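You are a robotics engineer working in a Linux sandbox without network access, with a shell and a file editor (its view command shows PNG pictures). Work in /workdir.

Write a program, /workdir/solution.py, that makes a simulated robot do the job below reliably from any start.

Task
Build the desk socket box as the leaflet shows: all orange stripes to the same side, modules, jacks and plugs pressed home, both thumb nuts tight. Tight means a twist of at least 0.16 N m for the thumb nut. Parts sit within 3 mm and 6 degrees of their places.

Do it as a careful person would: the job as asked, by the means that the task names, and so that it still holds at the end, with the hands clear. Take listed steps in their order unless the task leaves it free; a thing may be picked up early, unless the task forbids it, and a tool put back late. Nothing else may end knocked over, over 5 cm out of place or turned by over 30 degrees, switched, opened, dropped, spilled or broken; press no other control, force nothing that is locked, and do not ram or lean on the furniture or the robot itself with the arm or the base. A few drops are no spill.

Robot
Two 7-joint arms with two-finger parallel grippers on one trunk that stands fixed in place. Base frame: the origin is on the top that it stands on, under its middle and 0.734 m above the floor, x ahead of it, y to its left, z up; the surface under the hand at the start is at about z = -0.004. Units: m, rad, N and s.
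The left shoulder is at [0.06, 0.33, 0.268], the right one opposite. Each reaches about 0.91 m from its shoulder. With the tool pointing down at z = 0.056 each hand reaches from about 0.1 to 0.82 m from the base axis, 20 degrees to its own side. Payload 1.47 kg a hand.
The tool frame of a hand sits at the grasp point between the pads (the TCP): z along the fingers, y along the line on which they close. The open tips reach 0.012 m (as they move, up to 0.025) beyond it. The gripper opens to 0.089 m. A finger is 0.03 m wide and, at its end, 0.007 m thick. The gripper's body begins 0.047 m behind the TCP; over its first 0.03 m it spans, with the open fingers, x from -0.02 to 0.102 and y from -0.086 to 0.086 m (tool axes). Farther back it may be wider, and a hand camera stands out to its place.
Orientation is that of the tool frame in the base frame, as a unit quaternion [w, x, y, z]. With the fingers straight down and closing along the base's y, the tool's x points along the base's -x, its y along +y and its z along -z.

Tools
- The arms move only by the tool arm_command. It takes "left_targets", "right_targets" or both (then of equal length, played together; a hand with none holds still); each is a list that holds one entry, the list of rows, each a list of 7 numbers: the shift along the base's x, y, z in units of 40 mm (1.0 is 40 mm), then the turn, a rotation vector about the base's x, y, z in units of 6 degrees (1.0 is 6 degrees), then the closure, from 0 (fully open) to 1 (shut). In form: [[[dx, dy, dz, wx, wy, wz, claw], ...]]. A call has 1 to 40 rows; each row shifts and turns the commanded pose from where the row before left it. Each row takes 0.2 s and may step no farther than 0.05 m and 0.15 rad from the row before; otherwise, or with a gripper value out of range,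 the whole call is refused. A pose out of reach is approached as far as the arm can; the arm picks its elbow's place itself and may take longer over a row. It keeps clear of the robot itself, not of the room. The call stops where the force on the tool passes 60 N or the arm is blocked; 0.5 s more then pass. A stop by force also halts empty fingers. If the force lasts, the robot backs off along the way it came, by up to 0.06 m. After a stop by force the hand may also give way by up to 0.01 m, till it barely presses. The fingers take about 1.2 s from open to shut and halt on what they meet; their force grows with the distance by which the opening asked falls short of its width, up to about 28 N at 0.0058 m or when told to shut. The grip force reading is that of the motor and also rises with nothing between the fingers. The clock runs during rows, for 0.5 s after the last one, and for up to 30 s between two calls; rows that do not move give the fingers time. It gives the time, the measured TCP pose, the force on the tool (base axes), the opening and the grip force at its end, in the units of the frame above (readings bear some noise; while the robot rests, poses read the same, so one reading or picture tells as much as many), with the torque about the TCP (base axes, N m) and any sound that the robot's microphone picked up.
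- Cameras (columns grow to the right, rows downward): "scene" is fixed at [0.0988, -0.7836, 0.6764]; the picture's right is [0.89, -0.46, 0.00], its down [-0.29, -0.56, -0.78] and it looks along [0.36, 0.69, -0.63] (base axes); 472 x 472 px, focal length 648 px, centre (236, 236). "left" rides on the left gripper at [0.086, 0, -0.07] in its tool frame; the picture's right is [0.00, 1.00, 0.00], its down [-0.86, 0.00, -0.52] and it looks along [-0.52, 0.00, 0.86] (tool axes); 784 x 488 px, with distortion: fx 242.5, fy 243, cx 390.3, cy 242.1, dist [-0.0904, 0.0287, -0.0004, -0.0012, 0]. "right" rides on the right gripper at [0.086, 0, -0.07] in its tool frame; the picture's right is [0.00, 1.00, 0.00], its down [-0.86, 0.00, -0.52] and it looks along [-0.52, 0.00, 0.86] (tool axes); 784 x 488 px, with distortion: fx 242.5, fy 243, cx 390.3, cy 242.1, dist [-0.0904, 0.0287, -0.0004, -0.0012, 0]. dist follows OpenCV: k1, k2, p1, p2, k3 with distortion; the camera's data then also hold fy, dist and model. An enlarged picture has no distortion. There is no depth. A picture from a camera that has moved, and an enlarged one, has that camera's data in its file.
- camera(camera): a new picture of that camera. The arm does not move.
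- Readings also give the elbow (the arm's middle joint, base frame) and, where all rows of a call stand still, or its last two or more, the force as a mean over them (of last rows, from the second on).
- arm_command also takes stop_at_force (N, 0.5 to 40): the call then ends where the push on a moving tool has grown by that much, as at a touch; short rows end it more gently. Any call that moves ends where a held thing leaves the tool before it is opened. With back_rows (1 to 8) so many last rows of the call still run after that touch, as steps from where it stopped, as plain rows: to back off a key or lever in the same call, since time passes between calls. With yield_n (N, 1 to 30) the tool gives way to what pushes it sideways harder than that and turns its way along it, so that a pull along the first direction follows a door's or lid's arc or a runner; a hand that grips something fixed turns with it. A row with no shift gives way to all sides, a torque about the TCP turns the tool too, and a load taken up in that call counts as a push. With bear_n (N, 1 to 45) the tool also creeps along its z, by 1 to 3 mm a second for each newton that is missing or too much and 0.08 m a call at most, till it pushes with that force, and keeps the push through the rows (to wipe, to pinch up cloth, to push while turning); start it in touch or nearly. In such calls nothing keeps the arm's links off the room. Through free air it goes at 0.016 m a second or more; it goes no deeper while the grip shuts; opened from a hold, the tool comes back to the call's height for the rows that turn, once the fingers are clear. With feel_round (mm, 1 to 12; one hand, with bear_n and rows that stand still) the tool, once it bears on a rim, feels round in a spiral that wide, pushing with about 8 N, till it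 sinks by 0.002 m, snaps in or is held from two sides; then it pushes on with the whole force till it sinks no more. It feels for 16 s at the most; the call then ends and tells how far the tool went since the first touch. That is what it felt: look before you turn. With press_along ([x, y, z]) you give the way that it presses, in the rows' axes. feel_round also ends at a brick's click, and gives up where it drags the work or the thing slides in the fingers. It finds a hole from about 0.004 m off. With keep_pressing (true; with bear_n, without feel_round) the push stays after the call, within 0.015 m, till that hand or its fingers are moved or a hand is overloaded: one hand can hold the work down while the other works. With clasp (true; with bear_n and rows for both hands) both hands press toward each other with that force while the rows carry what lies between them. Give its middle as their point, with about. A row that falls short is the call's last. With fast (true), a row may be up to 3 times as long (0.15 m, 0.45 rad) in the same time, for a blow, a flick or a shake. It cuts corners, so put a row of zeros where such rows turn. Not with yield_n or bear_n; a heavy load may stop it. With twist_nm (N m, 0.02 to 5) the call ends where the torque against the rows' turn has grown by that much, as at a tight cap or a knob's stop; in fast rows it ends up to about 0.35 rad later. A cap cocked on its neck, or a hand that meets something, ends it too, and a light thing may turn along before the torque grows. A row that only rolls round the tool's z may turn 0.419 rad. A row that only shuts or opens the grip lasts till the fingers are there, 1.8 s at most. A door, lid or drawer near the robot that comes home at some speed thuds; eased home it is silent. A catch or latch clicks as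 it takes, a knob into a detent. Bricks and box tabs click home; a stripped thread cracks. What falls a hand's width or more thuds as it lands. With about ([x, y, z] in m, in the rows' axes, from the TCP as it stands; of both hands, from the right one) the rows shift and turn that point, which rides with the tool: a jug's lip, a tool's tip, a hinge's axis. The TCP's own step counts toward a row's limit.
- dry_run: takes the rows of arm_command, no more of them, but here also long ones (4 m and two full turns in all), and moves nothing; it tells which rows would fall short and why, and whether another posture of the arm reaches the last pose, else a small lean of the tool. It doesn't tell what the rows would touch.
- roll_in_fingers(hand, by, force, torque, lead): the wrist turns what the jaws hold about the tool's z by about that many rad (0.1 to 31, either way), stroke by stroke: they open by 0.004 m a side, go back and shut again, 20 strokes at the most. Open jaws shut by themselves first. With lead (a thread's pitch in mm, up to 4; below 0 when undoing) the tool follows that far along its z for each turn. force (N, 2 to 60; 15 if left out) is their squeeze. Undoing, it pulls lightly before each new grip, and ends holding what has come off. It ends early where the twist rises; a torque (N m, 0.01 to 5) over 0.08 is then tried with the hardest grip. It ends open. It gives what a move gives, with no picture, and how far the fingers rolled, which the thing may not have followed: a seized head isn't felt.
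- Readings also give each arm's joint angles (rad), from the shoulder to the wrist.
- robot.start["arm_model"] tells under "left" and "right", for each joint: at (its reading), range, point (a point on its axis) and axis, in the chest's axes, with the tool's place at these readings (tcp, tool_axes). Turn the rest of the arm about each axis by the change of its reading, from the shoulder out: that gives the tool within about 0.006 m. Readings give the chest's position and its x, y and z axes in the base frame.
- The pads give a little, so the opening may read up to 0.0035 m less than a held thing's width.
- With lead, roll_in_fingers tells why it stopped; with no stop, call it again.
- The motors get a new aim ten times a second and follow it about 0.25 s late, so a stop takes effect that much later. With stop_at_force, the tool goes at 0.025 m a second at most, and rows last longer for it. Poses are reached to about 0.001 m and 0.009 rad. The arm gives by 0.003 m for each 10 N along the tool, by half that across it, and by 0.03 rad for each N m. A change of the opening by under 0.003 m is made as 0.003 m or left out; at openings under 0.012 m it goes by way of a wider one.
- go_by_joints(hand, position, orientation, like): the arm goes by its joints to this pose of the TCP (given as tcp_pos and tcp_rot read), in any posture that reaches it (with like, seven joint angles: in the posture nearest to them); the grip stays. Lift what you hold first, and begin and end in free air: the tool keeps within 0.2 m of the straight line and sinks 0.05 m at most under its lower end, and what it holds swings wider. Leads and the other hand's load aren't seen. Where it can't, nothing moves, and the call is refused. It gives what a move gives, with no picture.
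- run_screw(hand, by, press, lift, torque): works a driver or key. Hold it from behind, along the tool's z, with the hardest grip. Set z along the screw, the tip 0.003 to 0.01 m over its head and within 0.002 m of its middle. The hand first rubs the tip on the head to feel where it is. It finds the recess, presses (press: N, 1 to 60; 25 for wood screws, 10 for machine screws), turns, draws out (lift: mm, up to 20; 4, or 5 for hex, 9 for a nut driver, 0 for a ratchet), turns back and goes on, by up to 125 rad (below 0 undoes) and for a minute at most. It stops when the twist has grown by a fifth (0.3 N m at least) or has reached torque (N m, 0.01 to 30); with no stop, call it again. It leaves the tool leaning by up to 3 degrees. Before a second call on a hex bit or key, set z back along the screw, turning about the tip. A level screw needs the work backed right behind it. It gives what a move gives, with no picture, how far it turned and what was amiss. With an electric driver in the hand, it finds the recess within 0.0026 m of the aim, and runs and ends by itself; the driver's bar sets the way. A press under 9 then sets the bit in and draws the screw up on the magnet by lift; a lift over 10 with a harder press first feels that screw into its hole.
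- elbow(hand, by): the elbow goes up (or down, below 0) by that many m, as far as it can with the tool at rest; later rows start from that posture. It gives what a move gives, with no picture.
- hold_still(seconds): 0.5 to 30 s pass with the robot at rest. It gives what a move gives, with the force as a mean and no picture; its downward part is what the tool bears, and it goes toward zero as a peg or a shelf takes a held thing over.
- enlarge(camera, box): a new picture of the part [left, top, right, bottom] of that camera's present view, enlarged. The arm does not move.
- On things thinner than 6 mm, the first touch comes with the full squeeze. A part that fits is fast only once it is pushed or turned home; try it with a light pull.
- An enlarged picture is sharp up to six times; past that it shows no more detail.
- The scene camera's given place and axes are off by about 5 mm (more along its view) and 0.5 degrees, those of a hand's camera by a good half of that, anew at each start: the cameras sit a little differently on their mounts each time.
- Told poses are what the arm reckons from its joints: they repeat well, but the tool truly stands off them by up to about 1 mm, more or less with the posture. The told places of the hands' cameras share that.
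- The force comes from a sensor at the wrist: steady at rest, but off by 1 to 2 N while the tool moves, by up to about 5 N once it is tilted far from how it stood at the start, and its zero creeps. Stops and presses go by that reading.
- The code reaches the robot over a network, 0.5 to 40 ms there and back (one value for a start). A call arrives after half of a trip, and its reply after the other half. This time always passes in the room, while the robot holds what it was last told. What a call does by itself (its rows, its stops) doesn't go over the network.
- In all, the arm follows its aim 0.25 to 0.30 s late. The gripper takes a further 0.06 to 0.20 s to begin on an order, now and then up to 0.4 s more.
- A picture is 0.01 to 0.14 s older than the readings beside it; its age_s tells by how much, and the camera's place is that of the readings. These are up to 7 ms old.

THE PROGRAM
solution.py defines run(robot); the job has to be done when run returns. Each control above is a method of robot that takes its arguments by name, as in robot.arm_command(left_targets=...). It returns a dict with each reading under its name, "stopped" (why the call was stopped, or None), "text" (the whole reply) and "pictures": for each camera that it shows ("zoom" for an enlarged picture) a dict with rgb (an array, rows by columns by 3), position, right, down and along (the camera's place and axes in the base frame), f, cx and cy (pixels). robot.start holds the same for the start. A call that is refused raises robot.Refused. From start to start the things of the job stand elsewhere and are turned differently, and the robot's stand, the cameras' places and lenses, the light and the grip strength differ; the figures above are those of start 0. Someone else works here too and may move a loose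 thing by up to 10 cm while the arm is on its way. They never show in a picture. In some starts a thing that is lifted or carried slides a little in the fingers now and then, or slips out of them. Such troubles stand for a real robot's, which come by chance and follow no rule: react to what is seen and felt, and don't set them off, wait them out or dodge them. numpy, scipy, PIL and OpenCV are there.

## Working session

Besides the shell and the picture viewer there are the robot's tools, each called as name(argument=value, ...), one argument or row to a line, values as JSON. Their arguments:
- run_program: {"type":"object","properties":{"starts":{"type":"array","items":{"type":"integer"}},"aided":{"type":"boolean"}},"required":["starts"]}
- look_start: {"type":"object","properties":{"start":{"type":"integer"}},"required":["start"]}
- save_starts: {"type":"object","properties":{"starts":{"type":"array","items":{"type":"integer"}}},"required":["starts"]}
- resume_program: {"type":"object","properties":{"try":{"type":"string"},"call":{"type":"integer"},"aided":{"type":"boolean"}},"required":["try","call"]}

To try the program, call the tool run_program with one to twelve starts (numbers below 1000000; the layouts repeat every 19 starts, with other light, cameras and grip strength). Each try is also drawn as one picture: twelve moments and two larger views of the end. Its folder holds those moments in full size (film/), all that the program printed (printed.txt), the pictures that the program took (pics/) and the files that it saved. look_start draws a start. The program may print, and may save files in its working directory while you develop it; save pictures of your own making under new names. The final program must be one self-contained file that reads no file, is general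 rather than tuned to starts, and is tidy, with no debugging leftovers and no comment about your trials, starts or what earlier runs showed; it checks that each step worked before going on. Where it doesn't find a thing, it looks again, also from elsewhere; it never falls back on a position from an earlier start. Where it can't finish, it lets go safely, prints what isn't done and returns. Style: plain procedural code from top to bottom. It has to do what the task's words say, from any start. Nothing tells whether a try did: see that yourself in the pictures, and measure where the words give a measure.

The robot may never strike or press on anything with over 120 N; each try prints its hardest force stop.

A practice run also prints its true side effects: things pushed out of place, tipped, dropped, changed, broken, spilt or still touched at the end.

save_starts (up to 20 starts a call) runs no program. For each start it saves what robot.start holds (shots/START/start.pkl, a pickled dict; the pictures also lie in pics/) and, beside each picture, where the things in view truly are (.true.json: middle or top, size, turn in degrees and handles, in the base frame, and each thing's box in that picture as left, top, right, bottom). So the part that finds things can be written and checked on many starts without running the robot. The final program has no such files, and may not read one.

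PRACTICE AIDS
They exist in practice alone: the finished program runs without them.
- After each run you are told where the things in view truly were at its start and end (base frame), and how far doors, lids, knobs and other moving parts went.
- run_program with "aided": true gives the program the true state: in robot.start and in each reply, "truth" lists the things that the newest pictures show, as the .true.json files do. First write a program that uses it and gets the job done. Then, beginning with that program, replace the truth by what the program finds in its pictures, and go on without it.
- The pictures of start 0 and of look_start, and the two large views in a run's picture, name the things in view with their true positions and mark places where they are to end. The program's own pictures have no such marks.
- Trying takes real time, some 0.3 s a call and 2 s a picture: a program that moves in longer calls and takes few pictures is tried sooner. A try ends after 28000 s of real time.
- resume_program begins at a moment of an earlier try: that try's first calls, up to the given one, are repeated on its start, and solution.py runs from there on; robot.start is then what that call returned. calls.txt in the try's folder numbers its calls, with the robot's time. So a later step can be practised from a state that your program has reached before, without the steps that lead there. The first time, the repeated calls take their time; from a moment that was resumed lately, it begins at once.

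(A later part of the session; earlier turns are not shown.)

run_program(
  starts=[40,45,47,49,50,51,52,54,57,58,60,62],
)

```text
start 40: the program ran to its end; ended at 1642 s after 984 calls; force stops 0; side effects: none; picture: runs/034_start40/film.png
truly, at the start (base frame, m): socket housing middle [0.328, -0.137, 0.018], turned -91.0 degrees; end cap middle [0.352, -0.448, 0.011], turned 10.0 degrees; end cap middle [0.238, -0.452, 0.011], turned 74.0 degrees; switch module middle [0.582, 0.188, 0.009], turned 153.0 degrees; socket module middle [0.425, -0.214, 0.007], turned -104.0 degrees; socket module middle [0.38, 0.114, 0.007], turned 114.0 degrees; charging module middle [0.159, 0.193, 0.007], turned -56.0 degrees; data module middle [0.192, 0.06, 0.007], turned -180.0 degrees; phone module middle [0.271, 0.273, 0.007], turned -134.0 degrees; network jack middle [0.38, 0.191, 0.0], turned -111.0 degrees; network jack middle [0.294, 0.183, 0.0], turned -156.0 degrees; network jack middle [0.434, 0.05, 0.0], turned -127.0 degrees; network jack middle [0.399, -0.016, 0.0], turned -90.0 degrees; tablet charger middle [0.448, -0.073, 0.004], turned -80.0 degrees; power adaptor middle [0.187, -0.164, 0.006], turned 113.0 degrees; stick light middle [0.503, -0.487, 0.03], turned -66.0 degrees
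truly, at the end (base frame, m): socket housing middle [0.326, -0.137, 0.018], turned -91.0 degrees; end cap middle [0.33, 0.03, 0.017], turned 88.0 degrees; end cap middle [0.322, -0.303, 0.017], turned -91.0 degrees; switch module middle [0.329, -0.017, 0.031], turned -92.0 degrees; socket module middle [0.327, -0.065, 0.029], turned -91.0 degrees; socket module middle [0.326, -0.113, 0.029], turned -91.0 degrees; charging module middle [0.325, -0.161, 0.029], turned -91.0 degrees; data module middle [0.324, -0.209, 0.029], turned -91.0 degrees; phone module middle [0.322, -0.257, 0.029], turned -91.0 degrees; network jack middle [0.326, -0.198, 0.042], turned -91.0 degrees; network jack middle [0.325, -0.219, 0.042], turned 89.0 degrees; network jack middle [0.325, -0.246, 0.042], turned -92.0 degrees; network jack middle [0.324, -0.267, 0.042], turned -91.0 degrees; tablet charger middle [0.329, -0.065, 0.057], turned -91.0 degrees; power adaptor middle [0.328, -0.113, 0.061], turned -91.0 degrees; stick light middle [0.333, -0.161, 0.06], turned -92.0 degrees
The socket box is built.

start 45: the program ran to its end; ended at 1681 s after 1030 calls; force stops 0; side effects: none; picture: runs/034_start45/film.png
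truly, at the start (base frame, m): socket housing middle [0.265, -0.114, 0.019], turned -96.0 degrees; end cap middle [0.227, -0.369, 0.012], turned -34.0 degrees; end cap middle [0.107, -0.12, 0.012], turned 166.0 degrees; switch module middle [0.499, 0.305, 0.01], turned -25.0 degrees; socket module middle [0.405, 0.024, 0.008], turned -52.0 degrees; socket module middle [0.104, -0.009, 0.008], turned -12.0 degrees; charging module middle [0.37, 0.219, 0.008], turned 110.0 degrees; data module middle [0.513, 0.154, 0.008], turned 6.0 degrees; phone module middle [0.237, 0.254, 0.008], turned 115.0 degrees; network jack middle [0.452, 0.126, 0.001], turned 7.0 degrees; network jack middle [0.155, -0.167, 0.001], turned -46.0 degrees; network jack middle [0.399, -0.102, 0.001], turned -130.0 degrees; network jack middle [0.397, -0.159, 0.001], turned 154.0 degrees; tablet charger middle [0.342, -0.275, 0.005], turned -80.0 degrees; power adaptor middle [0.237, -0.585, 0.007], turned -115.0 degrees; stick light middle [0.322, -0.494, 0.031], turned -105.0 degrees
truly, at the end (base frame, m): socket housing middle [0.284, -0.035, 0.019], turned -91.0 degrees; end cap middle [0.282, -0.201, 0.018], turned -90.0 degrees; end cap middle [0.286, 0.132, 0.018], turned 90.0 degrees; switch module middle [0.285, 0.085, 0.032], turned -91.0 degrees; socket module middle [0.284, 0.037, 0.031], turned -91.0 degrees; socket module middle [0.284, -0.011, 0.031], turned -91.0 degrees; charging module middle [0.283, -0.059, 0.031], turned -91.0 degrees; data module middle [0.283, -0.107, 0.031], turned -91.0 degrees; phone module middle [0.282, -0.155, 0.031], turned -91.0 degrees; network jack middle [0.285, -0.096, 0.044], turned 89.0 degrees; network jack middle [0.284, -0.117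, 0.044], turned 90.0 degrees; network jack middle [0.284, -0.144, 0.044], turned 90.0 degrees; network jack middle [0.284, -0.165, 0.044], turned 90.0 degrees; tablet charger middle [0.286, 0.038, 0.058], turned -91.0 degrees; power adaptor middle [0.286, -0.011, 0.062], turned 89.0 degrees; stick light middle [0.292, -0.059, 0.06], turned 90.0 degrees
The socket box is built.

start 47: the program ran to its end; ended at 1013 s after 618 calls; force stops 0; side effects: none; picture: runs/034_start47/film.png
truly, at the start (base frame, m): socket housing middle [0.279, -0.079, 0.02], turned -89.0 degrees; end cap middle [0.237, -0.359, 0.013], turned -140.0 degrees; end cap middle [0.278, -0.549, 0.013], turned -165.0 degrees; switch module middle [0.413, 0.166, 0.01], turned 99.0 degrees; socket module middle [0.331, 0.191, 0.009], turned 152.0 degrees; socket module middle [0.429, 0.063, 0.009], turned 7.0 degrees; charging module middle [0.442, 0.272, 0.009], turned 20.0 degrees; data module middle [0.293, 0.319, 0.009], turned -82.0 degrees; phone module middle [0.186, 0.116, 0.009], turned -154.0 degrees; network jack middle [0.152, -0.113, 0.001], turned 166.0 degrees; network jack middle [0.416, 0.342, 0.001], turned 119.0 degrees; network jack middle [0.519, -0.359, 0.001], turned -73.0 degrees; network jack middle [0.36, 0.033, 0.001], turned -21.0 degrees; tablet charger middle [0.089, -0.124, 0.006], turned 25.0 degrees; power adaptor middle [0.381, -0.066, 0.008], turned -139.0 degrees; stick light middle [0.403, -0.433, 0.031], turned -99.0 degrees
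truly, at the end (base frame, m): socket housing middle [0.278, -0.08, 0.02], turned -89.0 degrees; end cap middle [0.275, 0.087, 0.019], turned 91.0 degrees; end cap middle [0.282, -0.246, 0.019], turned -89.0 degrees; switch module middle [0.276, 0.04, 0.032], turned -89.0 degrees; socket module middle [0.277, -0.008, 0.031], turned -89.0 degrees; socket module middle [0.278, -0.056, 0.031], turned -89.0 degrees; charging module middle [0.279, -0.104, 0.031], turned -89.0 degrees; data module middle [0.28, -0.152, 0.031], turned -89.0 degrees; phone module middle [0.281, -0.199, 0.031], turned -89.0 degrees; network jack middle [0.282, -0.141, 0.044], turned -89.0 degrees; network jack middle [0.282, -0.162, 0.045], turned 92.0 degrees; network jack middle [0.283, -0.189, 0.044], turned -89.0 degrees; network jack middle [0.283, -0.21, 0.044], turned 91.0 degrees; tablet charger middle [0.147, -0.069, 0.006], turned -67.0 degrees; power adaptor middle [0.381, -0.066, 0.008], turned -139.0 degrees; stick light middle [0.403, -0.433, 0.031], turned -99.0 degrees
Not done: thumb nut, charger, adaptor, stick light

start 49: the program ran to its end; ended at 1375 s after 870 calls; force stops 1, the hardest at 60 N; side effects: none; picture: runs/034_start49/film.png
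truly, at the start (base frame, m): socket housing middle [0.305, -0.181, 0.025], turned 94.0 degrees; end cap middle [0.376, -0.133, 0.018], turned 1.0 degrees; end cap middle [0.272, -0.535, 0.018], turned 85.0 degrees; switch module middle [0.326, 0.067, 0.016], turned 94.0 degrees; socket module middle [0.096, 0.032, 0.014], turned 12.0 degrees; socket module middle [0.514, 0.348, 0.014], turned -153.0 degrees; charging module middle [0.502, 0.228, 0.014], turned 86.0 degrees; data module middle [0.405, 0.077, 0.014], turned -135.0 degrees; phone module middle [0.085, 0.173, 0.014], turned -81.0 degrees; network jack middle [0.437, -0.157, 0.006], turned 30.0 degrees; network jack middle [0.166, -0.13, 0.006], turned -105.0 degrees; network jack middle [0.184, 0.06, 0.006], turned 77.0 degrees; network jack middle [0.178, -0.294, 0.006], turned -119.0 degrees; tablet charger middle [0.319, -0.454, 0.011], turned -89.0 degrees; power adaptor middle [0.408, -0.239, 0.013], turned 32.0 degrees; stick light middle [0.439, -0.534, 0.037], turned -85.0 degrees
truly, at the end (base frame, m): socket housing middle [0.304, -0.178, 0.025], turned 94.0 degrees; end cap middle [0.293, -0.013, 0.024], turned 94.0 degrees; end cap middle [0.315, -0.344, 0.024], turned -86.0 degrees; switch module middle [0.312, -0.298, 0.038], turned 94.0 degrees; socket module middle [0.309, -0.25, 0.036], turned 94.0 degrees; socket module middle [0.306, -0.202, 0.036], turned 94.0 degrees; charging module middle [0.302, -0.154, 0.036], turned 94.0 degrees; data module middle [0.299, -0.106, 0.036], turned 93.0 degrees; phone module middle [0.296, -0.058, 0.036], turned 94.0 degrees; network jack middle [0.298, -0.117, 0.049], turned 94.0 degrees; network jack middle [0.297, -0.096, 0.049],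 turned 94.0 degrees; network jack middle [0.295, -0.069, 0.049], turned -87.0 degrees; network jack middle [0.294, -0.048, 0.049], turned 94.0 degrees; tablet charger middle [0.307, -0.251, 0.065], turned -86.0 degrees; power adaptor middle [0.304, -0.202, 0.068], turned -86.0 degrees; stick light middle [0.295, -0.155, 0.066], turned 94.0 degrees
The socket box is built.

start 50: the program ran to its end; ended at 1472 s after 921 calls; force stops 0; side effects: none; picture: runs/034_start50/film.png
truly, at the start (base frame, m): socket housing middle [0.285, -0.006, 0.025], turned -73.0 degrees; end cap middle [0.351, -0.249, 0.018], turned 34.0 degrees; end cap middle [0.385, -0.374, 0.018], turned -139.0 degrees; switch module middle [0.411, 0.367, 0.016], turned 142.0 degrees; socket module middle [0.167, 0.517, 0.014], turned 53.0 degrees; socket module middle [0.187, 0.262, 0.014], turned -63.0 degrees; charging module middle [0.103, -0.022, 0.014], turned 158.0 degrees; data module middle [0.333, 0.356, 0.014], turned 39.0 degrees; phone module middle [0.397, 0.489, 0.014], turned -167.0 degrees; network jack middle [0.139, 0.147, 0.007], turned 124.0 degrees; network jack middle [0.347, 0.144, 0.007], turned 8.0 degrees; network jack middle [0.187, -0.082, 0.007], turned -86.0 degrees; network jack middle [0.266, 0.219, 0.007], turned -101.0 degrees; tablet charger middle [0.178, 0.013, 0.011], turned 97.0 degrees; power adaptor middle [0.482, -0.19, 0.013], turned 179.0 degrees; stick light middle [0.467, -0.333, 0.037], turned -76.0 degrees
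truly, at the end (base frame, m): socket housing middle [0.283, -0.007, 0.025], turned -73.0 degrees; end cap middle [0.235, 0.153, 0.024], turned 108.0 degrees; end cap middle [0.332, -0.166, 0.024], turned -73.0 degrees; switch module middle [0.248, 0.108, 0.038], turned -73.0 degrees; socket module middle [0.262, 0.062, 0.037], turned -73.0 degrees; socket module middle [0.276, 0.016, 0.037], turned -73.0 degrees; charging module middle [0.29, -0.03, 0.037], turned -73.0 degrees; data module middle [0.304, -0.075, 0.037], turned -73.0 degrees; phone module middle [0.318, -0.121, 0.037], turned -73.0 degrees; network jack middle [0.303, -0.065, 0.05], turned -73.0 degrees; network jack middle [0.309, -0.085, 0.05], turned 107.0 degrees; network jack middle [0.317, -0.111, 0.05], turned -73.0 degrees; network jack middle [0.323, -0.131, 0.05], turned -73.0 degrees; tablet charger middle [0.264, 0.063, 0.064], turned 107.0 degrees; power adaptor middle [0.278, 0.017, 0.068], turned 107.0 degrees; stick light middle [0.298, -0.027, 0.067], turned -73.0 degrees
The socket box is built.

start 51: the program ran to its end; ended at 1642 s after 1004 calls; force stops 0; side effects: none; picture: runs/034_start51/film.png
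truly, at the start (base frame, m): socket housing middle [0.321, -0.001, 0.023], turned -85.0 degrees; end cap middle [0.306, -0.243, 0.016], turned 166.0 degrees; end cap middle [0.44, -0.457, 0.016], turned -90.0 degrees; switch module middle [0.128, 0.108, 0.014], turned -37.0 degrees; socket module middle [0.429, 0.35, 0.012], turned -137.0 degrees; socket module middle [0.248, 0.317, 0.012], turned 53.0 degrees; charging module middle [0.567, 0.342, 0.012], turned 116.0 degrees; data module middle [0.33, 0.389, 0.012], turned 171.0 degrees; phone module middle [0.246, 0.468, 0.012], turned 158.0 degrees; network jack middle [0.215, 0.246, 0.004], turned -69.0 degrees; network jack middle [0.315, 0.285, 0.004], turned -165.0 degrees; network jack middle [0.166, 0.031, 0.004], turned -133.0 degrees; network jack middle [0.36, 0.24, 0.004], turned -70.0 degrees; tablet charger middle [0.101, -0.141, 0.009], turned 42.0 degrees; power adaptor middle [0.4, -0.122, 0.014], turned -23.0 degrees; stick light middle [0.464, -0.36, 0.035], turned -80.0 degrees
truly, at the end (base frame, m): socket housing middle [0.317, -0.003, 0.023], turned -85.0 degrees; end cap middle [0.302, 0.163, 0.022], turned 95.0 degrees; end cap middle [0.333, -0.169, 0.022], turned -84.0 degrees; switch module middle [0.306, 0.117, 0.036], turned -85.0 degrees; socket module middle [0.311, 0.069, 0.034], turned -85.0 degrees; socket module middle [0.315, 0.021, 0.034], turned -85.0 degrees; charging module middle [0.32, -0.027, 0.034], turned -85.0 degrees; data module middle [0.324, -0.075, 0.034], turned -85.0 degrees; phone module middle [0.329, -0.122, 0.034], turned -85.0 degrees; network jack middle [0.325, -0.064, 0.047], turned -85.0 degrees; network jack middle [0.327, -0.085, 0.047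], turned -85.0 degrees; network jack middle [0.33, -0.112, 0.047], turned 95.0 degrees; network jack middle [0.332, -0.133, 0.047], turned 95.0 degrees; tablet charger middle [0.313, 0.069, 0.062], turned 95.0 degrees; power adaptor middle [0.317, 0.021, 0.066], turned -85.0 degrees; stick light middle [0.328, -0.026, 0.064], turned -85.0 degrees
The socket box is built.

start 52: the program ran to its end; ended at 1772 s after 1172 calls; force stops 1, the hardest at 60 N; side effects: none; picture: runs/034_start52/film.png
truly, at the start (base frame, m): socket housing middle [0.191, -0.153, 0.02], turned -99.0 degrees; end cap middle [0.303, -0.307, 0.013], turned 89.0 degrees; end cap middle [0.407, -0.622, 0.013], turned 129.0 degrees; switch module middle [0.583, 0.144, 0.011], turned 30.0 degrees; socket module middle [0.207, 0.122, 0.009], turned -176.0 degrees; socket module middle [0.305, 0.307, 0.009], turned 123.0 degrees; charging module middle [0.342, 0.054, 0.009], turned 104.0 degrees; data module middle [0.447, 0.062, 0.009], turned 132.0 degrees; phone module middle [0.321, 0.173, 0.009], turned 130.0 degrees; network jack middle [0.338, -0.19, 0.002], turned -89.0 degrees; network jack middle [0.452, 0.187, 0.002], turned -174.0 degrees; network jack middle [0.41, -0.184, 0.002], turned -153.0 degrees; network jack middle [0.342, -0.143, 0.002], turned -92.0 degrees; tablet charger middle [0.208, -0.467, 0.006], turned -111.0 degrees; power adaptor middle [0.292, -0.426, 0.013], turned -161.0 degrees; stick light middle [0.405, -0.523, 0.032], turned -83.0 degrees
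truly, at the end (base frame, m): socket housing middle [0.27, -0.117, 0.02], turned -79.0 degrees; end cap middle [0.239, 0.047, 0.019], turned 101.0 degrees; end cap middle [0.3, -0.28, 0.019], turned -80.0 degrees; switch module middle [0.248, 0.001, 0.033], turned -79.0 degrees; socket module middle [0.256, -0.046, 0.032], turned -79.0 degrees; socket module middle [0.265, -0.093, 0.032], turned -79.0 degrees; charging module middle [0.274, -0.14, 0.032], turned -79.0 degrees; data module middle [0.283, -0.188, 0.032], turned -79.0 degrees; phone module middle [0.292, -0.235, 0.032], turned -79.0 degrees; network jack middle [0.283, -0.177, 0.045], turned 101.0 degrees; network jack middle [0.287, -0.198, 0.046], turned 101.0 degrees; network jack middle [0.292, -0.224, 0.045], turned 101.0 degrees; network jack middle [0.296, -0.245, 0.045], turned 101.0 degrees; tablet charger middle [0.258, -0.046, 0.059], turned -79.0 degrees; power adaptor middle [0.267, -0.093, 0.063], turned -79.0 degrees; stick light middle [0.282, -0.138, 0.062], turned 100.0 degrees
The socket box is built.

start 54: the program ran to its end; ended at 1478 s after 956 calls; force stops 1, the hardest at 68 N; side effects: none; picture: runs/034_start54/film.png
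truly, at the start (base frame, m): socket housing middle [0.315, -0.078, 0.026], turned -75.0 degrees; end cap middle [0.399, -0.468, 0.019], turned -53.0 degrees; end cap middle [0.368, -0.372, 0.019], turned -30.0 degrees; switch module middle [0.391, 0.407, 0.017], turned -44.0 degrees; socket module middle [0.484, 0.208, 0.015], turned 82.0 degrees; charging module middle [0.394, 0.075, 0.015], turned -64.0 degrees; data module middle [0.159, 0.138, 0.015], turned 69.0 degrees; phone module middle [0.176, -0.017, 0.015], turned -16.0 degrees; network jack middle [0.14, -0.254, 0.007], turned -47.0 degrees; network jack middle [0.237, 0.241, 0.007], turned 162.0 degrees; network jack middle [0.422, -0.151, 0.007], turned 165.0 degrees; network jack middle [0.349, 0.245, 0.007], turned -24.0 degrees; tablet charger middle [0.175, -0.139, 0.012], turned 102.0 degrees; power adaptor middle [0.304, -0.555, 0.014], turned 71.0 degrees; stick light middle [0.493, -0.405, 0.038], turned -77.0 degrees; thumb nut middle [0.265, -0.227, 0.006], turned -88.0 degrees
truly, at the end (base frame, m): socket housing middle [0.315, -0.076, 0.026], turned -75.0 degrees; end cap middle [0.357, -0.237, 0.025], turned -75.0 degrees; end cap middle [0.273, 0.086, 0.025], turned 104.0 degrees; switch module middle [0.284, 0.04, 0.039], turned -75.0 degrees; socket module middle [0.297, -0.006, 0.037], turned -75.0 degrees; socket module middle [0.309, -0.053, 0.037], turned -75.0 degrees; charging module middle [0.321, -0.099, 0.037], turned -75.0 degrees; data module middle [0.333, -0.146, 0.037], turned -75.0 degrees; phone module middle [0.345, -0.192, 0.037], turned -75.0 degrees; network jack middle [0.332, -0.135, 0.05], turned 105.0 degrees; network jack middle [0.338, -0.155,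 0.05], turned 105.0 degrees; network jack middle [0.344, -0.181, 0.05], turned -75.0 degrees; network jack middle [0.35, -0.202, 0.05], turned 104.0 degrees; tablet charger middle [0.299, -0.006, 0.065], turned -75.0 degrees; power adaptor middle [0.311, -0.052, 0.069], turned -75.0 degrees; stick light middle [0.329, -0.097, 0.067], turned -75.0 degrees
The socket box is built.

start 57: the program ran to its end; ended at 1378 s after 850 calls; force stops 0; side effects: none; picture: runs/034_start57/film.png
truly, at the start (base frame, m): socket housing middle [0.222, -0.149, 0.023], turned -180.0 degrees; end cap middle [0.263, -0.271, 0.016], turned -37.0 degrees; end cap middle [0.339, -0.355, 0.016], turned -75.0 degrees; switch module middle [0.415, 0.382, 0.014], turned -27.0 degrees; socket module middle [0.306, -0.054, 0.012], turned 153.0 degrees; socket module middle [0.376, 0.233, 0.012], turned -103.0 degrees; charging module middle [0.319, 0.301, 0.012], turned 0.0 degrees; data module middle [0.181, 0.298, 0.012], turned 69.0 degrees; phone module middle [0.376, 0.042, 0.012], turned 166.0 degrees; network jack middle [0.275, 0.09, 0.004], turned 135.0 degrees; network jack middle [0.401, 0.297, 0.004], turned -26.0 degrees; network jack middle [0.586, -0.327, 0.004], turned -118.0 degrees; network jack middle [0.439, -0.149, 0.004], turned 30.0 degrees; tablet charger middle [0.456, -0.203, 0.009], turned 84.0 degrees; power adaptor middle [0.383, -0.042, 0.011], turned 16.0 degrees; stick light middle [0.43, -0.43, 0.035], turned -98.0 degrees
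truly, at the end (base frame, m): socket housing middle [0.302, -0.134, 0.023], turned 163.0 degrees; end cap middle [0.143, -0.086, 0.022], turned 162.0 degrees; end cap middle [0.462, -0.182, 0.022], turned -16.0 degrees; switch module middle [0.417, -0.169, 0.036], turned 163.0 degrees; socket module middle [0.371, -0.155, 0.034], turned 163.0 degrees; socket module middle [0.325, -0.141, 0.034], turned 164.0 degrees; charging module middle [0.279, -0.127, 0.034], turned 163.0 degrees; data module middle [0.233, -0.113, 0.034], turned 163.0 degrees; phone module middle [0.187, -0.099, 0.034], turned 163.0 degrees; network jack middle [0.243, -0.118, 0.047], turned 163.0 degrees; network jack middle [0.223, -0.112, 0.047], turned -17.0 degrees; network jack middle [0.197, -0.104, 0.047], turned 163.0 degrees; network jack middle [0.177, -0.098, 0.047], turned -17.0 degrees; tablet charger middle [0.393, -0.224, 0.009], turned 79.0 degrees; power adaptor middle [0.403, -0.071, 0.011], turned -8.0 degrees; stick light middle [0.43, -0.43, 0.035], turned -98.0 degrees
CRASH

start 58: the program ran to its end; ended at 1518 s after 918 calls; force stops 0; side effects: none; picture: runs/034_start58/film.png
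truly, at the start (base frame, m): socket housing middle [0.335, -0.025, 0.026], turned -101.0 degrees; end cap middle [0.086, -0.188, 0.019], turned -5.0 degrees; end cap middle [0.161, -0.197, 0.019], turned -3.0 degrees; switch module middle [0.293, 0.284, 0.017], turned 110.0 degrees; socket module middle [0.204, 0.065, 0.015], turned -52.0 degrees; socket module middle [0.372, 0.437, 0.015], turned -97.0 degrees; charging module middle [0.556, 0.492, 0.015], turned 1.0 degrees; data module middle [0.368, 0.245, 0.015], turned 2.0 degrees; phone module middle [0.455, 0.218, 0.015], turned -120.0 degrees; network jack middle [0.597, 0.283, 0.007], turned 143.0 degrees; network jack middle [0.503, 0.375, 0.007], turned 51.0 degrees; network jack middle [0.125, 0.004, 0.007], turned -27.0 degrees; network jack middle [0.503, 0.138, 0.007], turned -63.0 degrees; tablet charger middle [0.429, -0.076, 0.012], turned -165.0 degrees; power adaptor middle [0.277, -0.294, 0.014], turned 64.0 degrees; stick light middle [0.384, -0.334, 0.038], turned -92.0 degrees
truly, at the end (base frame, m): socket housing middle [0.334, -0.021, 0.026], turned -102.0 degrees; end cap middle [0.299, -0.184, 0.025], turned -102.0 degrees; end cap middle [0.37, 0.142, 0.025], turned 78.0 degrees; switch module middle [0.36, 0.096, 0.039], turned -102.0 degrees; socket module middle [0.35, 0.049, 0.037], turned -102.0 degrees; socket module middle [0.339, 0.003, 0.037], turned -102.0 degrees; charging module middle [0.329, -0.044, 0.037], turned -102.0 degrees; data module middle [0.319, -0.091, 0.037], turned -102.0 degrees; phone module middle [0.309, -0.138, 0.037], turned -102.0 degrees; network jack middle [0.323, -0.081, 0.05], turned -102.0 degrees; network jack middle [0.319, -0.102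, 0.05], turned -102.0 degrees; network jack middle [0.313, -0.128, 0.05], turned 78.0 degrees; network jack middle [0.308, -0.149, 0.05], turned 77.0 degrees; tablet charger middle [0.352, 0.049, 0.065], turned -102.0 degrees; power adaptor middle [0.341, 0.002, 0.069], turned 78.0 degrees; stick light middle [0.337, -0.045, 0.067], turned 79.0 degrees
solution.py:1842: RuntimeWarning: invalid value encountered in arccos
  log("lined up", (inverse(cell.housing.pose @ seat) @ arm.tool @ arm.in_hand)[:3, 3] / MM, turn_between(cell.housing.pose @ seat, arm.tool @ arm.in_hand) / DEG, "lean", np.arccos(-arm.tool[2, 2]) / DEG)  # dev
The socket box is built.

start 60: the program ran to its end; ended at 1387 s after 801 calls; force stops 0; side effects: none; picture: runs/034_start60/film.png
truly, at the start (base frame, m): socket housing middle [0.325, 0.111, 0.021], turned -103.0 degrees; end cap middle [0.09, -0.016, 0.014], turned -25.0 degrees; end cap middle [0.288, -0.308, 0.014], turned -79.0 degrees; switch module middle [0.357, 0.688, 0.012], turned 175.0 degrees; socket module middle [0.185, 0.373, 0.01], turned 103.0 degrees; socket module middle [0.453, 0.357, 0.01], turned 134.0 degrees; charging module middle [0.433, 0.138, 0.01], turned 126.0 degrees; data module middle [0.29, 0.613, 0.01], turned -120.0 degrees; phone module middle [0.227, 0.248, 0.01], turned 132.0 degrees; network jack middle [0.401, 0.431, 0.002], turned -14.0 degrees; network jack middle [0.29, 0.465, 0.002], turned -28.0 degrees; network jack middle [0.428, -0.18, 0.002], turned -179.0 degrees; network jack middle [0.483, 0.202, 0.002], turned 155.0 degrees; tablet charger middle [0.214, -0.254, 0.007], turned -3.0 degrees; power adaptor middle [0.133, -0.168, 0.009], turned -155.0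 degrees; stick light middle [0.347, -0.208, 0.033], turned -106.0 degrees
truly, at the end (base frame, m): socket housing middle [0.323, 0.114, 0.021], turned -104.0 degrees; end cap middle [0.282, -0.047, 0.02], turned -104.0 degrees; end cap middle [0.364, 0.275, 0.02], turned 77.0 degrees; switch module middle [0.353, 0.23, 0.034], turned -104.0 degrees; socket module middle [0.341, 0.184, 0.032], turned -104.0 degrees; socket module middle [0.329, 0.137, 0.032], turned -104.0 degrees; charging module middle [0.317, 0.09, 0.032], turned -104.0 degrees; data module middle [0.306, 0.044, 0.032], turned -104.0 degrees; phone module middle [0.294, -0.003, 0.032], turned -104.0 degrees; network jack middle [0.31, 0.054, 0.045], turned 76.0 degrees; network jack middle [0.305, 0.033, 0.045], turned -106.0 degrees; network jack middle [0.298, 0.007, 0.045], turned 77.0 degrees; network jack middle [0.293, -0.013, 0.045], turned -104.0 degrees; tablet charger middle [0.265, -0.388, 0.007], turned -95.0 degrees; power adaptor middle [0.133, -0.168, 0.009], turned -155.0 degrees; stick light middle [0.347, -0.208, 0.033], turned -106.0 degrees
Not done: thumb nut, charger, adaptor, stick light

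start 62: the program ran to its end; ended at 1746 s after 1060 calls; force stops 0; side effects: none; picture: runs/034_start62/film.png
truly, at the start (base frame, m): socket housing middle [0.283, -0.27, 0.023], turned -104.0 degrees; end cap middle [0.435, -0.677, 0.016], turned 21.0 degrees; end cap middle [0.21, -0.699, 0.016], turned -84.0 degrees; switch module middle [0.34, -0.024, 0.014], turned 1.0 degrees; socket module middle [0.43, -0.04, 0.012], turned -151.0 degrees; socket module middle [0.54, 0.054, 0.012], turned 75.0 degrees; charging module middle [0.175, -0.096, 0.012], turned 152.0 degrees; phone module middle [0.328, 0.13, 0.012], turned -153.0 degrees; network jack middle [0.207, -0.257, 0.004], turned 53.0 degrees; network jack middle [0.455, 0.048, 0.004], turned 170.0 degrees; network jack middle [0.25, -0.036, 0.004], turned -74.0 degrees; network jack middle [0.387, -0.277, 0.004], turned 53.0 degrees; tablet charger middle [0.197, -0.528, 0.009], turned -149.0 degrees; power adaptor middle [0.064, -0.544, 0.011], turned -61.0 degrees; stick light middle [0.317, -0.57, 0.035], turned -114.0 degrees; thumb nut middle [0.421, -0.188, 0.003], turned -61.0 degrees
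truly, at the end (base frame, m): socket housing middle [0.339, -0.134, 0.023], turned -98.0 degrees; end cap middle [0.315, -0.298, 0.022], turned -98.0 degrees; end cap middle [0.363, 0.031, 0.022], turned 82.0 degrees; switch module middle [0.356, -0.015, 0.036], turned -98.0 degrees; socket module middle [0.349, -0.062, 0.034], turned -98.0 degrees; socket module middle [0.342, -0.11, 0.034], turned -98.0 degrees; charging module middle [0.335, -0.157, 0.034], turned -98.0 degrees; data module middle [0.328, -0.205, 0.034], turned -99.0 degrees; phone module middle [0.322, -0.252, 0.034], turned -98.0 degrees; network jack middle [0.332, -0.195, 0.048], turned -98.0 degrees; network jack middle [0.329, -0.216, 0.047], turned -98.0 degrees; network jack middle [0.325, -0.242, 0.047], turned 82.0 degrees; network jack middle [0.322, -0.263, 0.047], turned -99.0 degrees; tablet charger middle [0.351, -0.063, 0.062], turned 82.0 degrees; power adaptor middle [0.344, -0.11, 0.066], turned 82.0 degrees; stick light middle [0.344, -0.159, 0.064], turned -98.0 degrees
The socket box is built.
```

```bash
cd /workdir && dev/B 034 && tail -30 runs/034_start57/log.txt | cut -c1-220
```

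```text
start40: 300 can't find charging; 467 SLID:phone; 523 yellow jack slipped out of fingers; 853 felt:end cap; 1119 SLID:thumb nut; 1456 SLID:charger; 1469 felt:charger; 1510 right arm didn't arrive: None; 1544 SLID:adaptor x2; 1599 SLID:stick light; 1621 felt:stick light; 1642 END cpu 225
start45: 479 yellow jack isn't where it was; 498 yellow jack needs another grasp; 514 SLID:yellow jack; 598 SLID:green jack; 644 felt:green jack; 765 SLID:red jack; 846 felt:red jack; 932 felt:end cap; 1172 thumb nut isn't where it was x2; 1624 stick light needs another grasp; 1636 SLID:stick light; 1658 felt:stick light; 1681 END cpu 205
start47: 183 felt:white socket; 421 SLID:yellow jack; 434 felt:yellow jack; 465 SLID:green jack; 683 SLID:red jack x2; 699 felt:red jack; 723 SLID:end cap; 780 felt:end cap; 975 found no way to carry thumb nut x10; 1013 END cpu 129
start49: 195 charging isn't where it was; 469 SLID:green jack; 546 SLID:purple jack; 626 SLID:red jack; 669 felt:red jack; 723 felt:end cap; 1354 felt:stick light; 1374 END cpu 125
start50: 119 felt:switch; 271 felt:charging; 533 SLID:purple jack; 740 felt:end cap; 1400 SLID:adaptor; 1471 END cpu 203
start51: 185 SLID:red socket; 281 felt:charging; 397 SLID:yellow jack x3; 499 SLID:green jack; 566 SLID:purple jack; 625 red jack isn't what it seemed; 641 red jack isn't where it was x2; 794 felt:end cap; 822 SLID:end cap x2; 871 felt:end cap; 1120 SLID:thumb nut; 1429 can't find charger; 1611 SLID:stick light; 1641 END cpu 178
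start52: 205 felt:switch; 265 felt:white socket; 367 felt:charging; 427 felt:data; 468 SLID:phone; 541 SLID:yellow jack; 584 heard: thud ; 584 green jack slipped out of fingers; 724 SLID:purple jack; 909 felt:end cap; 1153 SLID:thumb nut; 1585 SLID:charger; 1664 SLID:adaptor x3; 1735 SLID:stick light; 1751 felt:stick light; 1771 END cpu 157
start54: 199 SLID:red socket; 505 SLID:green jack; 521 felt:green jack; 658 SLID:red jack; 792 felt:end cap; 802 end cap isn't where it was; 839 felt:end cap; 870 SLID:thumb nut; 1413 felt:adaptor; 1445 SLID:stick light x2; 1478 END cpu 156
start57: 89 SLID:; 108 charger isn't where it was; 335 SLID:data; 566 felt:green jack; 604 SLID:purple jack x2; 710 SLID:red jack x2; 764 felt:red jack; 836 felt:end cap x2; 1361 found no way to carry charger; 1376 can't see how adaptor sits in fingers; 1378 Traceback:charger; 1378 END cpu 130
start58: 357 yellow jack needs another grasp; 400 SLID:yellow jack; 582 felt:purple jack; 692 SLID:end cap; 744 end cap isn't where it was; 784 felt:end cap; 1470 SLID:stick light x2; 1487 felt:stick light; 1518 END cpu 205
start60: 559 SLID:purple jack; 605 felt:purple jack; 667 SLID:red jack x2; 722 found no clear way for left arm; 786 felt:end cap; 798 end cap needs another grasp; 826 SLID:end cap; 847 end cap needs another grasp; 869 SLID:end cap; 896 end cap needs another grasp; 1177 thumb nut slipped out of fingers; 1205 thumb nut isn't where it was; 1231 thumb nut needs another grasp; 1249 found no way to carry thumb nut; 1284 SLID:thumb nut; 1291 found no way to carry thumb nut x6; 1386 END cpu 256
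start62: 120 white socket isn't what it seemed; 228 switch isn't where it was; 856 end cap needs another grasp; 895 felt:end cap; 1256 thumb nut didn't go in; 1577 SLID:charger; 1707 SLID:stick light; 1721 felt:stick light; 1746 END cpu 242
  File "solution.py", line 2020, in move_aside
    pick(cell, part, move)
    ~~~~^^^^^^^^^^^^^^^^^^
  File "solution.py", line 1759, in pick
    look_at_load(cell, arm)
    ~~~~~~~~~~~~^^^^^^^^^^^
  File "solution.py", line 1734, in look_at_load
    raise Setback("can't see how the %s sits in the fingers" % part.name)
<run_path>.Setback: can't see how the adaptor sits in the fingers

During handling of the above exception, another exception occurred:

Traceback (most recent call last):
  File "solution.py", line 2278, in run
    try: real_run(robot)
         ~~~~~~~~^^^^^^^
  File "solution.py", line 2244, in run
    if not do_step(cell, step):
           ~~~~~~~^^^^^^^^^^^^
  File "solution.py", line 2226, in do_step
    save_state(cell, "setback " + part.name)  # dev
    ~~~~~~~~~~^^^^^^^^^^^^^^^^^^^^^^^^^^^^^^
  File "solution.py", line 53, in save_state
    note(cell, cell.robot.hold_still(seconds=0.5))
    ~~~~^^^^^^^^^^^^^^^^^^^^^^^^^^^^^^^^^^^^^^^^^^
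  File "solution.py", line 821, in note
    raise Setback("the %s slipped out of the fingers" % part.name)
<run_path>.Setback: the adaptor slipped out of the fingers

1378.1 END cpu 130
```

```bash
cd /workdir && cat src/85_nuts.py src/90_job.py
```

```text
# ---------------------------------------------------------------- the thumb nuts

NUT_GRIP = 4.5 * MM  # how far down a nut the finger tips take it
NUT_OPENING = 0.031
TWIST = 0.28  # N m, with a reserve over the 0.16 asked for
LEAD = 1 * MM
START_TURN = 60 * DEG


def turning_pose(cell, seat, yaw, shift, height):
    """The tool on a nut at this height over its seat, shifted along the fingers' width."""
    level_of_tool = seat[:3, 3] + Z * (max(height, 0.5 * MM) + SHAPES["thumb nut"]["hi"][2] - NUT_GRIP + tip_of(0.024))
    return cell.housing.pose @ pose(turn(Z * yaw) @ DOWN, level_of_tool) @ pose(place=X * shift)


def longest_stroke(cell, nut, seat):
    """The arm, the shift and the yaws of the longest clockwise stroke in which the hand keeps off everything."""
    yaws, found = -np.arange(0, 360, 5) * DEG, []
    for shift in (0, -9 * MM, 9 * MM):
        tools = np.array([turning_pose(cell, seat, yaw, shift, 0) for yaw in yaws])
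        grasps = Record(poses=tools, widths=np.full(len(yaws), 0.024), groups=np.arange(len(yaws)))
        for arm, costs in zip(cell.arms, hold_costs(cell, nut, pose()[None], grasps, NUT_OPENING - 0.024, 1 * MM)[0]):
            for first, yaw in enumerate(yaws):
                free = np.roll(costs, -first)[:49]
                steps = (np.logical_and.accumulate(free < 3).sum() - 1) // 6 * 6
                found += [(steps - free[:steps + 1].mean() - 200 * abs(shift), arm, shift, yaw + yaws[:steps + 1])] * bool(steps > 0)
    if not found:
        raise Setback("there is no room to turn the nut")
    return max(found, key=lambda stroke: stroke[0])[1:]


def nut_height(cell, arm, nut, seat):
    """Sees how high the nut stands on its stud."""
    view = look_at_seat(cell, arm, seat, nut)
    home = cell.housing.pose @ seat
    guesses = [home @ pose(turn(Z * yaw * DEG), Z * height * MM) for yaw in (0, 10, 20) for height in (1, 5)]
    t, share = max((fit_pose(view, nut.shape, guess, (1 * MM, 1 * MM, 3 * MM, 0, 0, 6 * DEG), (0.2 * MM, 0.2 * MM, 0.01, 0, 0, 0.3)) for guess in guesses), key=lambda fit: fit[1])
    log("nut seen", share, (inverse(home) @ t)[:3, 3] / MM, turn_between(home, t)[2] / DEG % 30)  # dev
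    if share < 0.45:
        lose(nut)
        raise Setback("the nut isn't on its stud")
    nut.pose = t
    return t[2, 3] - home[2, 3]


def start_nut(cell, arm, seat):
    """Sets the held nut on its stud and turns it under a light push; tells whether it then stands a pull."""
    unloaded = arm.force
    glide(cell, arm, *[over_seat(cell, arm, seat, height) for height in (10 * MM, 2 * MM)], stride=1.3 * MM, stop_at_force=5)
    log("nut touch", (inverse(cell.housing.pose @ seat) @ arm.tool @ arm.in_hand)[:3, 3] / MM, arm.force - unloaded)  # dev
    if not 4.3 * MM < height_over(cell, arm, seat) < 10 * MM:
        view_of(cell, arm, around(arm.held.shape, arm.tool @ arm.in_hand, 20 * MM))  # dev
        return False
    axis = (arm.tool @ arm.in_hand)[:3, 3]
    glide(cell, arm, *[nudged(arm.tool, np.r_[0, 0, -3 * MM, 0, 0, -angle], axis) for angle in np.linspace(0, START_TURN, 8)], stride=1.6 * MM)
    nudge(cell, arm, Z * 6 * MM, 1.6 * MM)
    pull = unloaded[2] - arm.force[2]
    log("nut pull", pull, (inverse(cell.housing.pose @ seat) @ arm.tool @ arm.in_hand)[:3, 3] / MM)  # dev
    nudge(cell, arm, -Z * 3 * MM, 1.6 * MM)
    return pull > 2


def tighten(cell, nut):
    """Screws a started nut down stroke by stroke, till it has twice stood up to the full twist."""
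    seat = nut.seat
    arm, shift, yaws = longest_stroke(cell, nut, seat)
    log("strokes", arm.hand, shift, yaws[[0, -1]] / DEG)  # dev
    reach(cell, arm, turning_pose(cell, seat, yaws[0], shift, 0.02), NUT_OPENING)
    height, stands, unseen = 0.0, 0, np.inf
    for _ in range(int(10 * 2 * np.pi / np.ptp(yaws))):
        if unseen > 6 or stands:
            height, unseen = nut_height(cell, arm, nut, seat), 0.0
        if stands == 2:
            break
        poses = [turning_pose(cell, seat, yaw, shift, height - LEAD * (yaws[0] - yaw) / (2 * np.pi)) for yaw in np.arange(yaws[0], yaws[-1] - DEG, -7.5 * DEG)]
        if off_by(arm.tool, poses[0]) > 1.5 * MM:
            glide(cell, arm, poses[0], stride=4 * MM, stop_at_force=6)
        set_opening(cell, arm, 0)
        stopped = glide(cell, arm, *poses[1:], twist_nm=TWIST)["stopped"]
        done = int(np.argmin([off_by(arm.tool, t) for t in poses]))
        log("stroke", done * 7.5, bool(stopped), height / MM, arm.force, arm.moment[2], arm.width / MM, DEV["reply"][arm.hand + "_grip_force"], (arm.tool[:3, 3] - poses[done][:3, 3]) / MM)  # dev
        stands = (stands * (done < 5) + 1) * bool(stopped)
        height, unseen = height - LEAD * done / 48, unseen + done * 7.5 * DEG
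        set_opening(cell, arm, NUT_OPENING)
        back = [turning_pose(cell, seat, yaw, shift, height) for yaw in np.linspace(yaws[0] - done * 7.5 * DEG, yaws[0], done // 3 + 2)[1:]]
        command(cell, arm, rows_through(arm.tool, back, arm.opening, 0.045, 0.44), fast=True)
    log("tightened", stands, height / MM)  # dev
    rise(cell, arm, 0.03)
    nut.home = stands == 2 and height < 1.2 * MM
    if not nut.home:
        raise Setback("the nut isn't tight")
# ---------------------------------------------------------------- the job

PATIENCE = 10  # how many setbacks one part may have


def get_bearings(cell):
    """Sees to it that the cameras are calibrated and that the housing's pose is sure; then looks for all the rest."""
    for arm in cell.arms:
        if arm.camera is arm.told_camera:
            park(cell, arm)
            calibrate(cell, arm)
    if cell.leaflet.pose is None:
        find_leaflet(cell)
    if cell.housing.rating < 1:
        search(cell, [cell.housing], 12)
        if cell.housing.pose is None:
            raise Setback("can't find the housing")
        measure_housing(cell)
        search(cell, cell.things, 10)
        log("FOUND", [(t.name, round(float(t.rating), 2)) for t in cell.things])  # dev
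        save_state(cell, "survey")  # dev


def free_hands(cell):
    """Draws the hands up out of whatever they were at, and puts down what they hold."""
    for arm in cell.arms:
        if arm.tool[2, 3] < cell.desk + 0.14:
            if not arm.held and arm.width > arm.opening + 2 * MM:
                set_opening(cell, arm, min(arm.width + 8 * MM, WIDEST))
            if "out of reach" in rise(cell, arm, 0.06)["text"]:
                nudge(cell, arm, 0.08 * unit((0.45, 0.2 * arm.side, 0.3) - arm.tool[:3, 3]), 0.01, stop_at_force=10)
    for arm in cell.arms:
        if arm.held:
            put_down(cell, arm, spot_for_load(cell, arm))


def fetch(cell, part, seat):
    """Gets a part into a hand that can seat it, taking it anew where that is needed; gives the arm and the seat, suitably turned."""
    seats = alike(part, seat)
    for _ in range(6):
        try:
            move = plan_move(cell, part, cell.housing.pose @ seats)
        except Setback:
            clear_round(cell, apply(cell.housing.pose, seat[:3, 3]) if part.setbacks % 2 else centre_of(part), part)
            raise
        pick(cell, part, move)
        if move.seat is not None:
            return move.arm, seats[move.seat]
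        put_down(cell, move.arm, move.goal)
    raise Setback("can't get a good hold on the %s" % part.name)


def place(cell, part, seat):
    """Brings a part from the desk into its seat, far enough to stay there."""
    arm, part.seat = fetch(cell, part, seat)
    for _ in range(3):
        line_up(cell, arm, part.seat)
        cell.heard = ""
        if (start_nut if part.name == "thumb nut" else insert)(cell, arm, part.seat):
            part.seated = True
            return let_go(cell, arm, 6 * MM)
        rise(cell, arm, part.kind.entry + 0.014 - height_over(cell, arm, part.seat))
    raise Setback("the %s didn't go in" % part.name)


def fit(cell, part, seat):
    """Does all that is still needed to get a part home in its seat."""
    free_hands(cell)
    get_bearings(cell)
    while cramped(cell, cell.housing.pose[None])[0] > 0.025 and cell.housing.setbacks < PATIENCE:
        cell.housing.setbacks += 1
        slide_housing(cell)
        get_bearings(cell)
    log("=====", part.name)  # dev
    clear_seat(cell, part, seat)
    search(cell, [part], 6)
    if part.pose is None:
        raise Setback("can't find the %s" % part.name)
    if not part.seated:
        place(cell, part, seat)
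        save_state(cell, "placed " + part.name)  # dev
    if part.name == "thumb nut":
        tighten(cell, part)
    elif part.name == "end cap":
        part.home = True
    else:
        press(cell, part)
    move_housing(cell, cell.housing.pose)


def part_for(cell, name, seat):
    """The part that sits in a seat already, or else the nearest loose one of that name."""
    def distance(part):
        if part.seated:
            return -1 if np.allclose(part.seat[:3, 3], seat[:3, 3]) else np.inf
        if part.pose is None or cell.housing.pose is None:
            return 9 + part.setbacks
        return np.linalg.norm(part.pose[:3, 3] - (cell.housing.pose @ seat)[:3, 3]) + 0.3 * part.setbacks
    return min((part for part in cell.parts if part.name == name), key=distance)


def do_step(cell, step):
    """Fits the parts of one of the leaflet's steps; one that gives trouble waits for the others. Tells whether all are home."""
    while True:
        todo = [(part_for(cell, name, seat), seat) for name, seat in step]
        part, seat = min(todo, key=lambda job: (job[0].home, not job[0].seated, job[0].setbacks // 3))
        if part.home or part.setbacks >= PATIENCE:
            return part.home
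        try:
            fit(cell, part, seat)
            for arm in cell.arms:
                arm.failed.clear()
            save_state(cell, "done " + part.name)  # dev
        except (Setback, cell.robot.Refused) as setback:
            log("SETBACK", setback)  # dev
            part.setbacks += 1
            if part.seat is not None:
                cell.housing.rating = min(cell.housing.rating, SURE)
            save_state(cell, "setback " + part.name)  # dev


def withdraw(cell):
    """Lets go of everything and takes the hands clear of the work."""
    for _ in range(5):
        try:
            free_hands(cell)
            for arm in cell.arms:
                park(cell, arm)
            return
        except (Setback, cell.robot.Refused) as setback:
            print("While withdrawing:", setback)


def run(robot):
    cell = new_cell(robot)
    for step in STEPS:
        if not do_step(cell, step):
            break
    dev_end(cell)  # dev
    withdraw(cell)
    undone = [part.name for part in cell.parts if not part.home]
    print("Not done: " + ", ".join(undone) if undone else "The socket box is built.")
```

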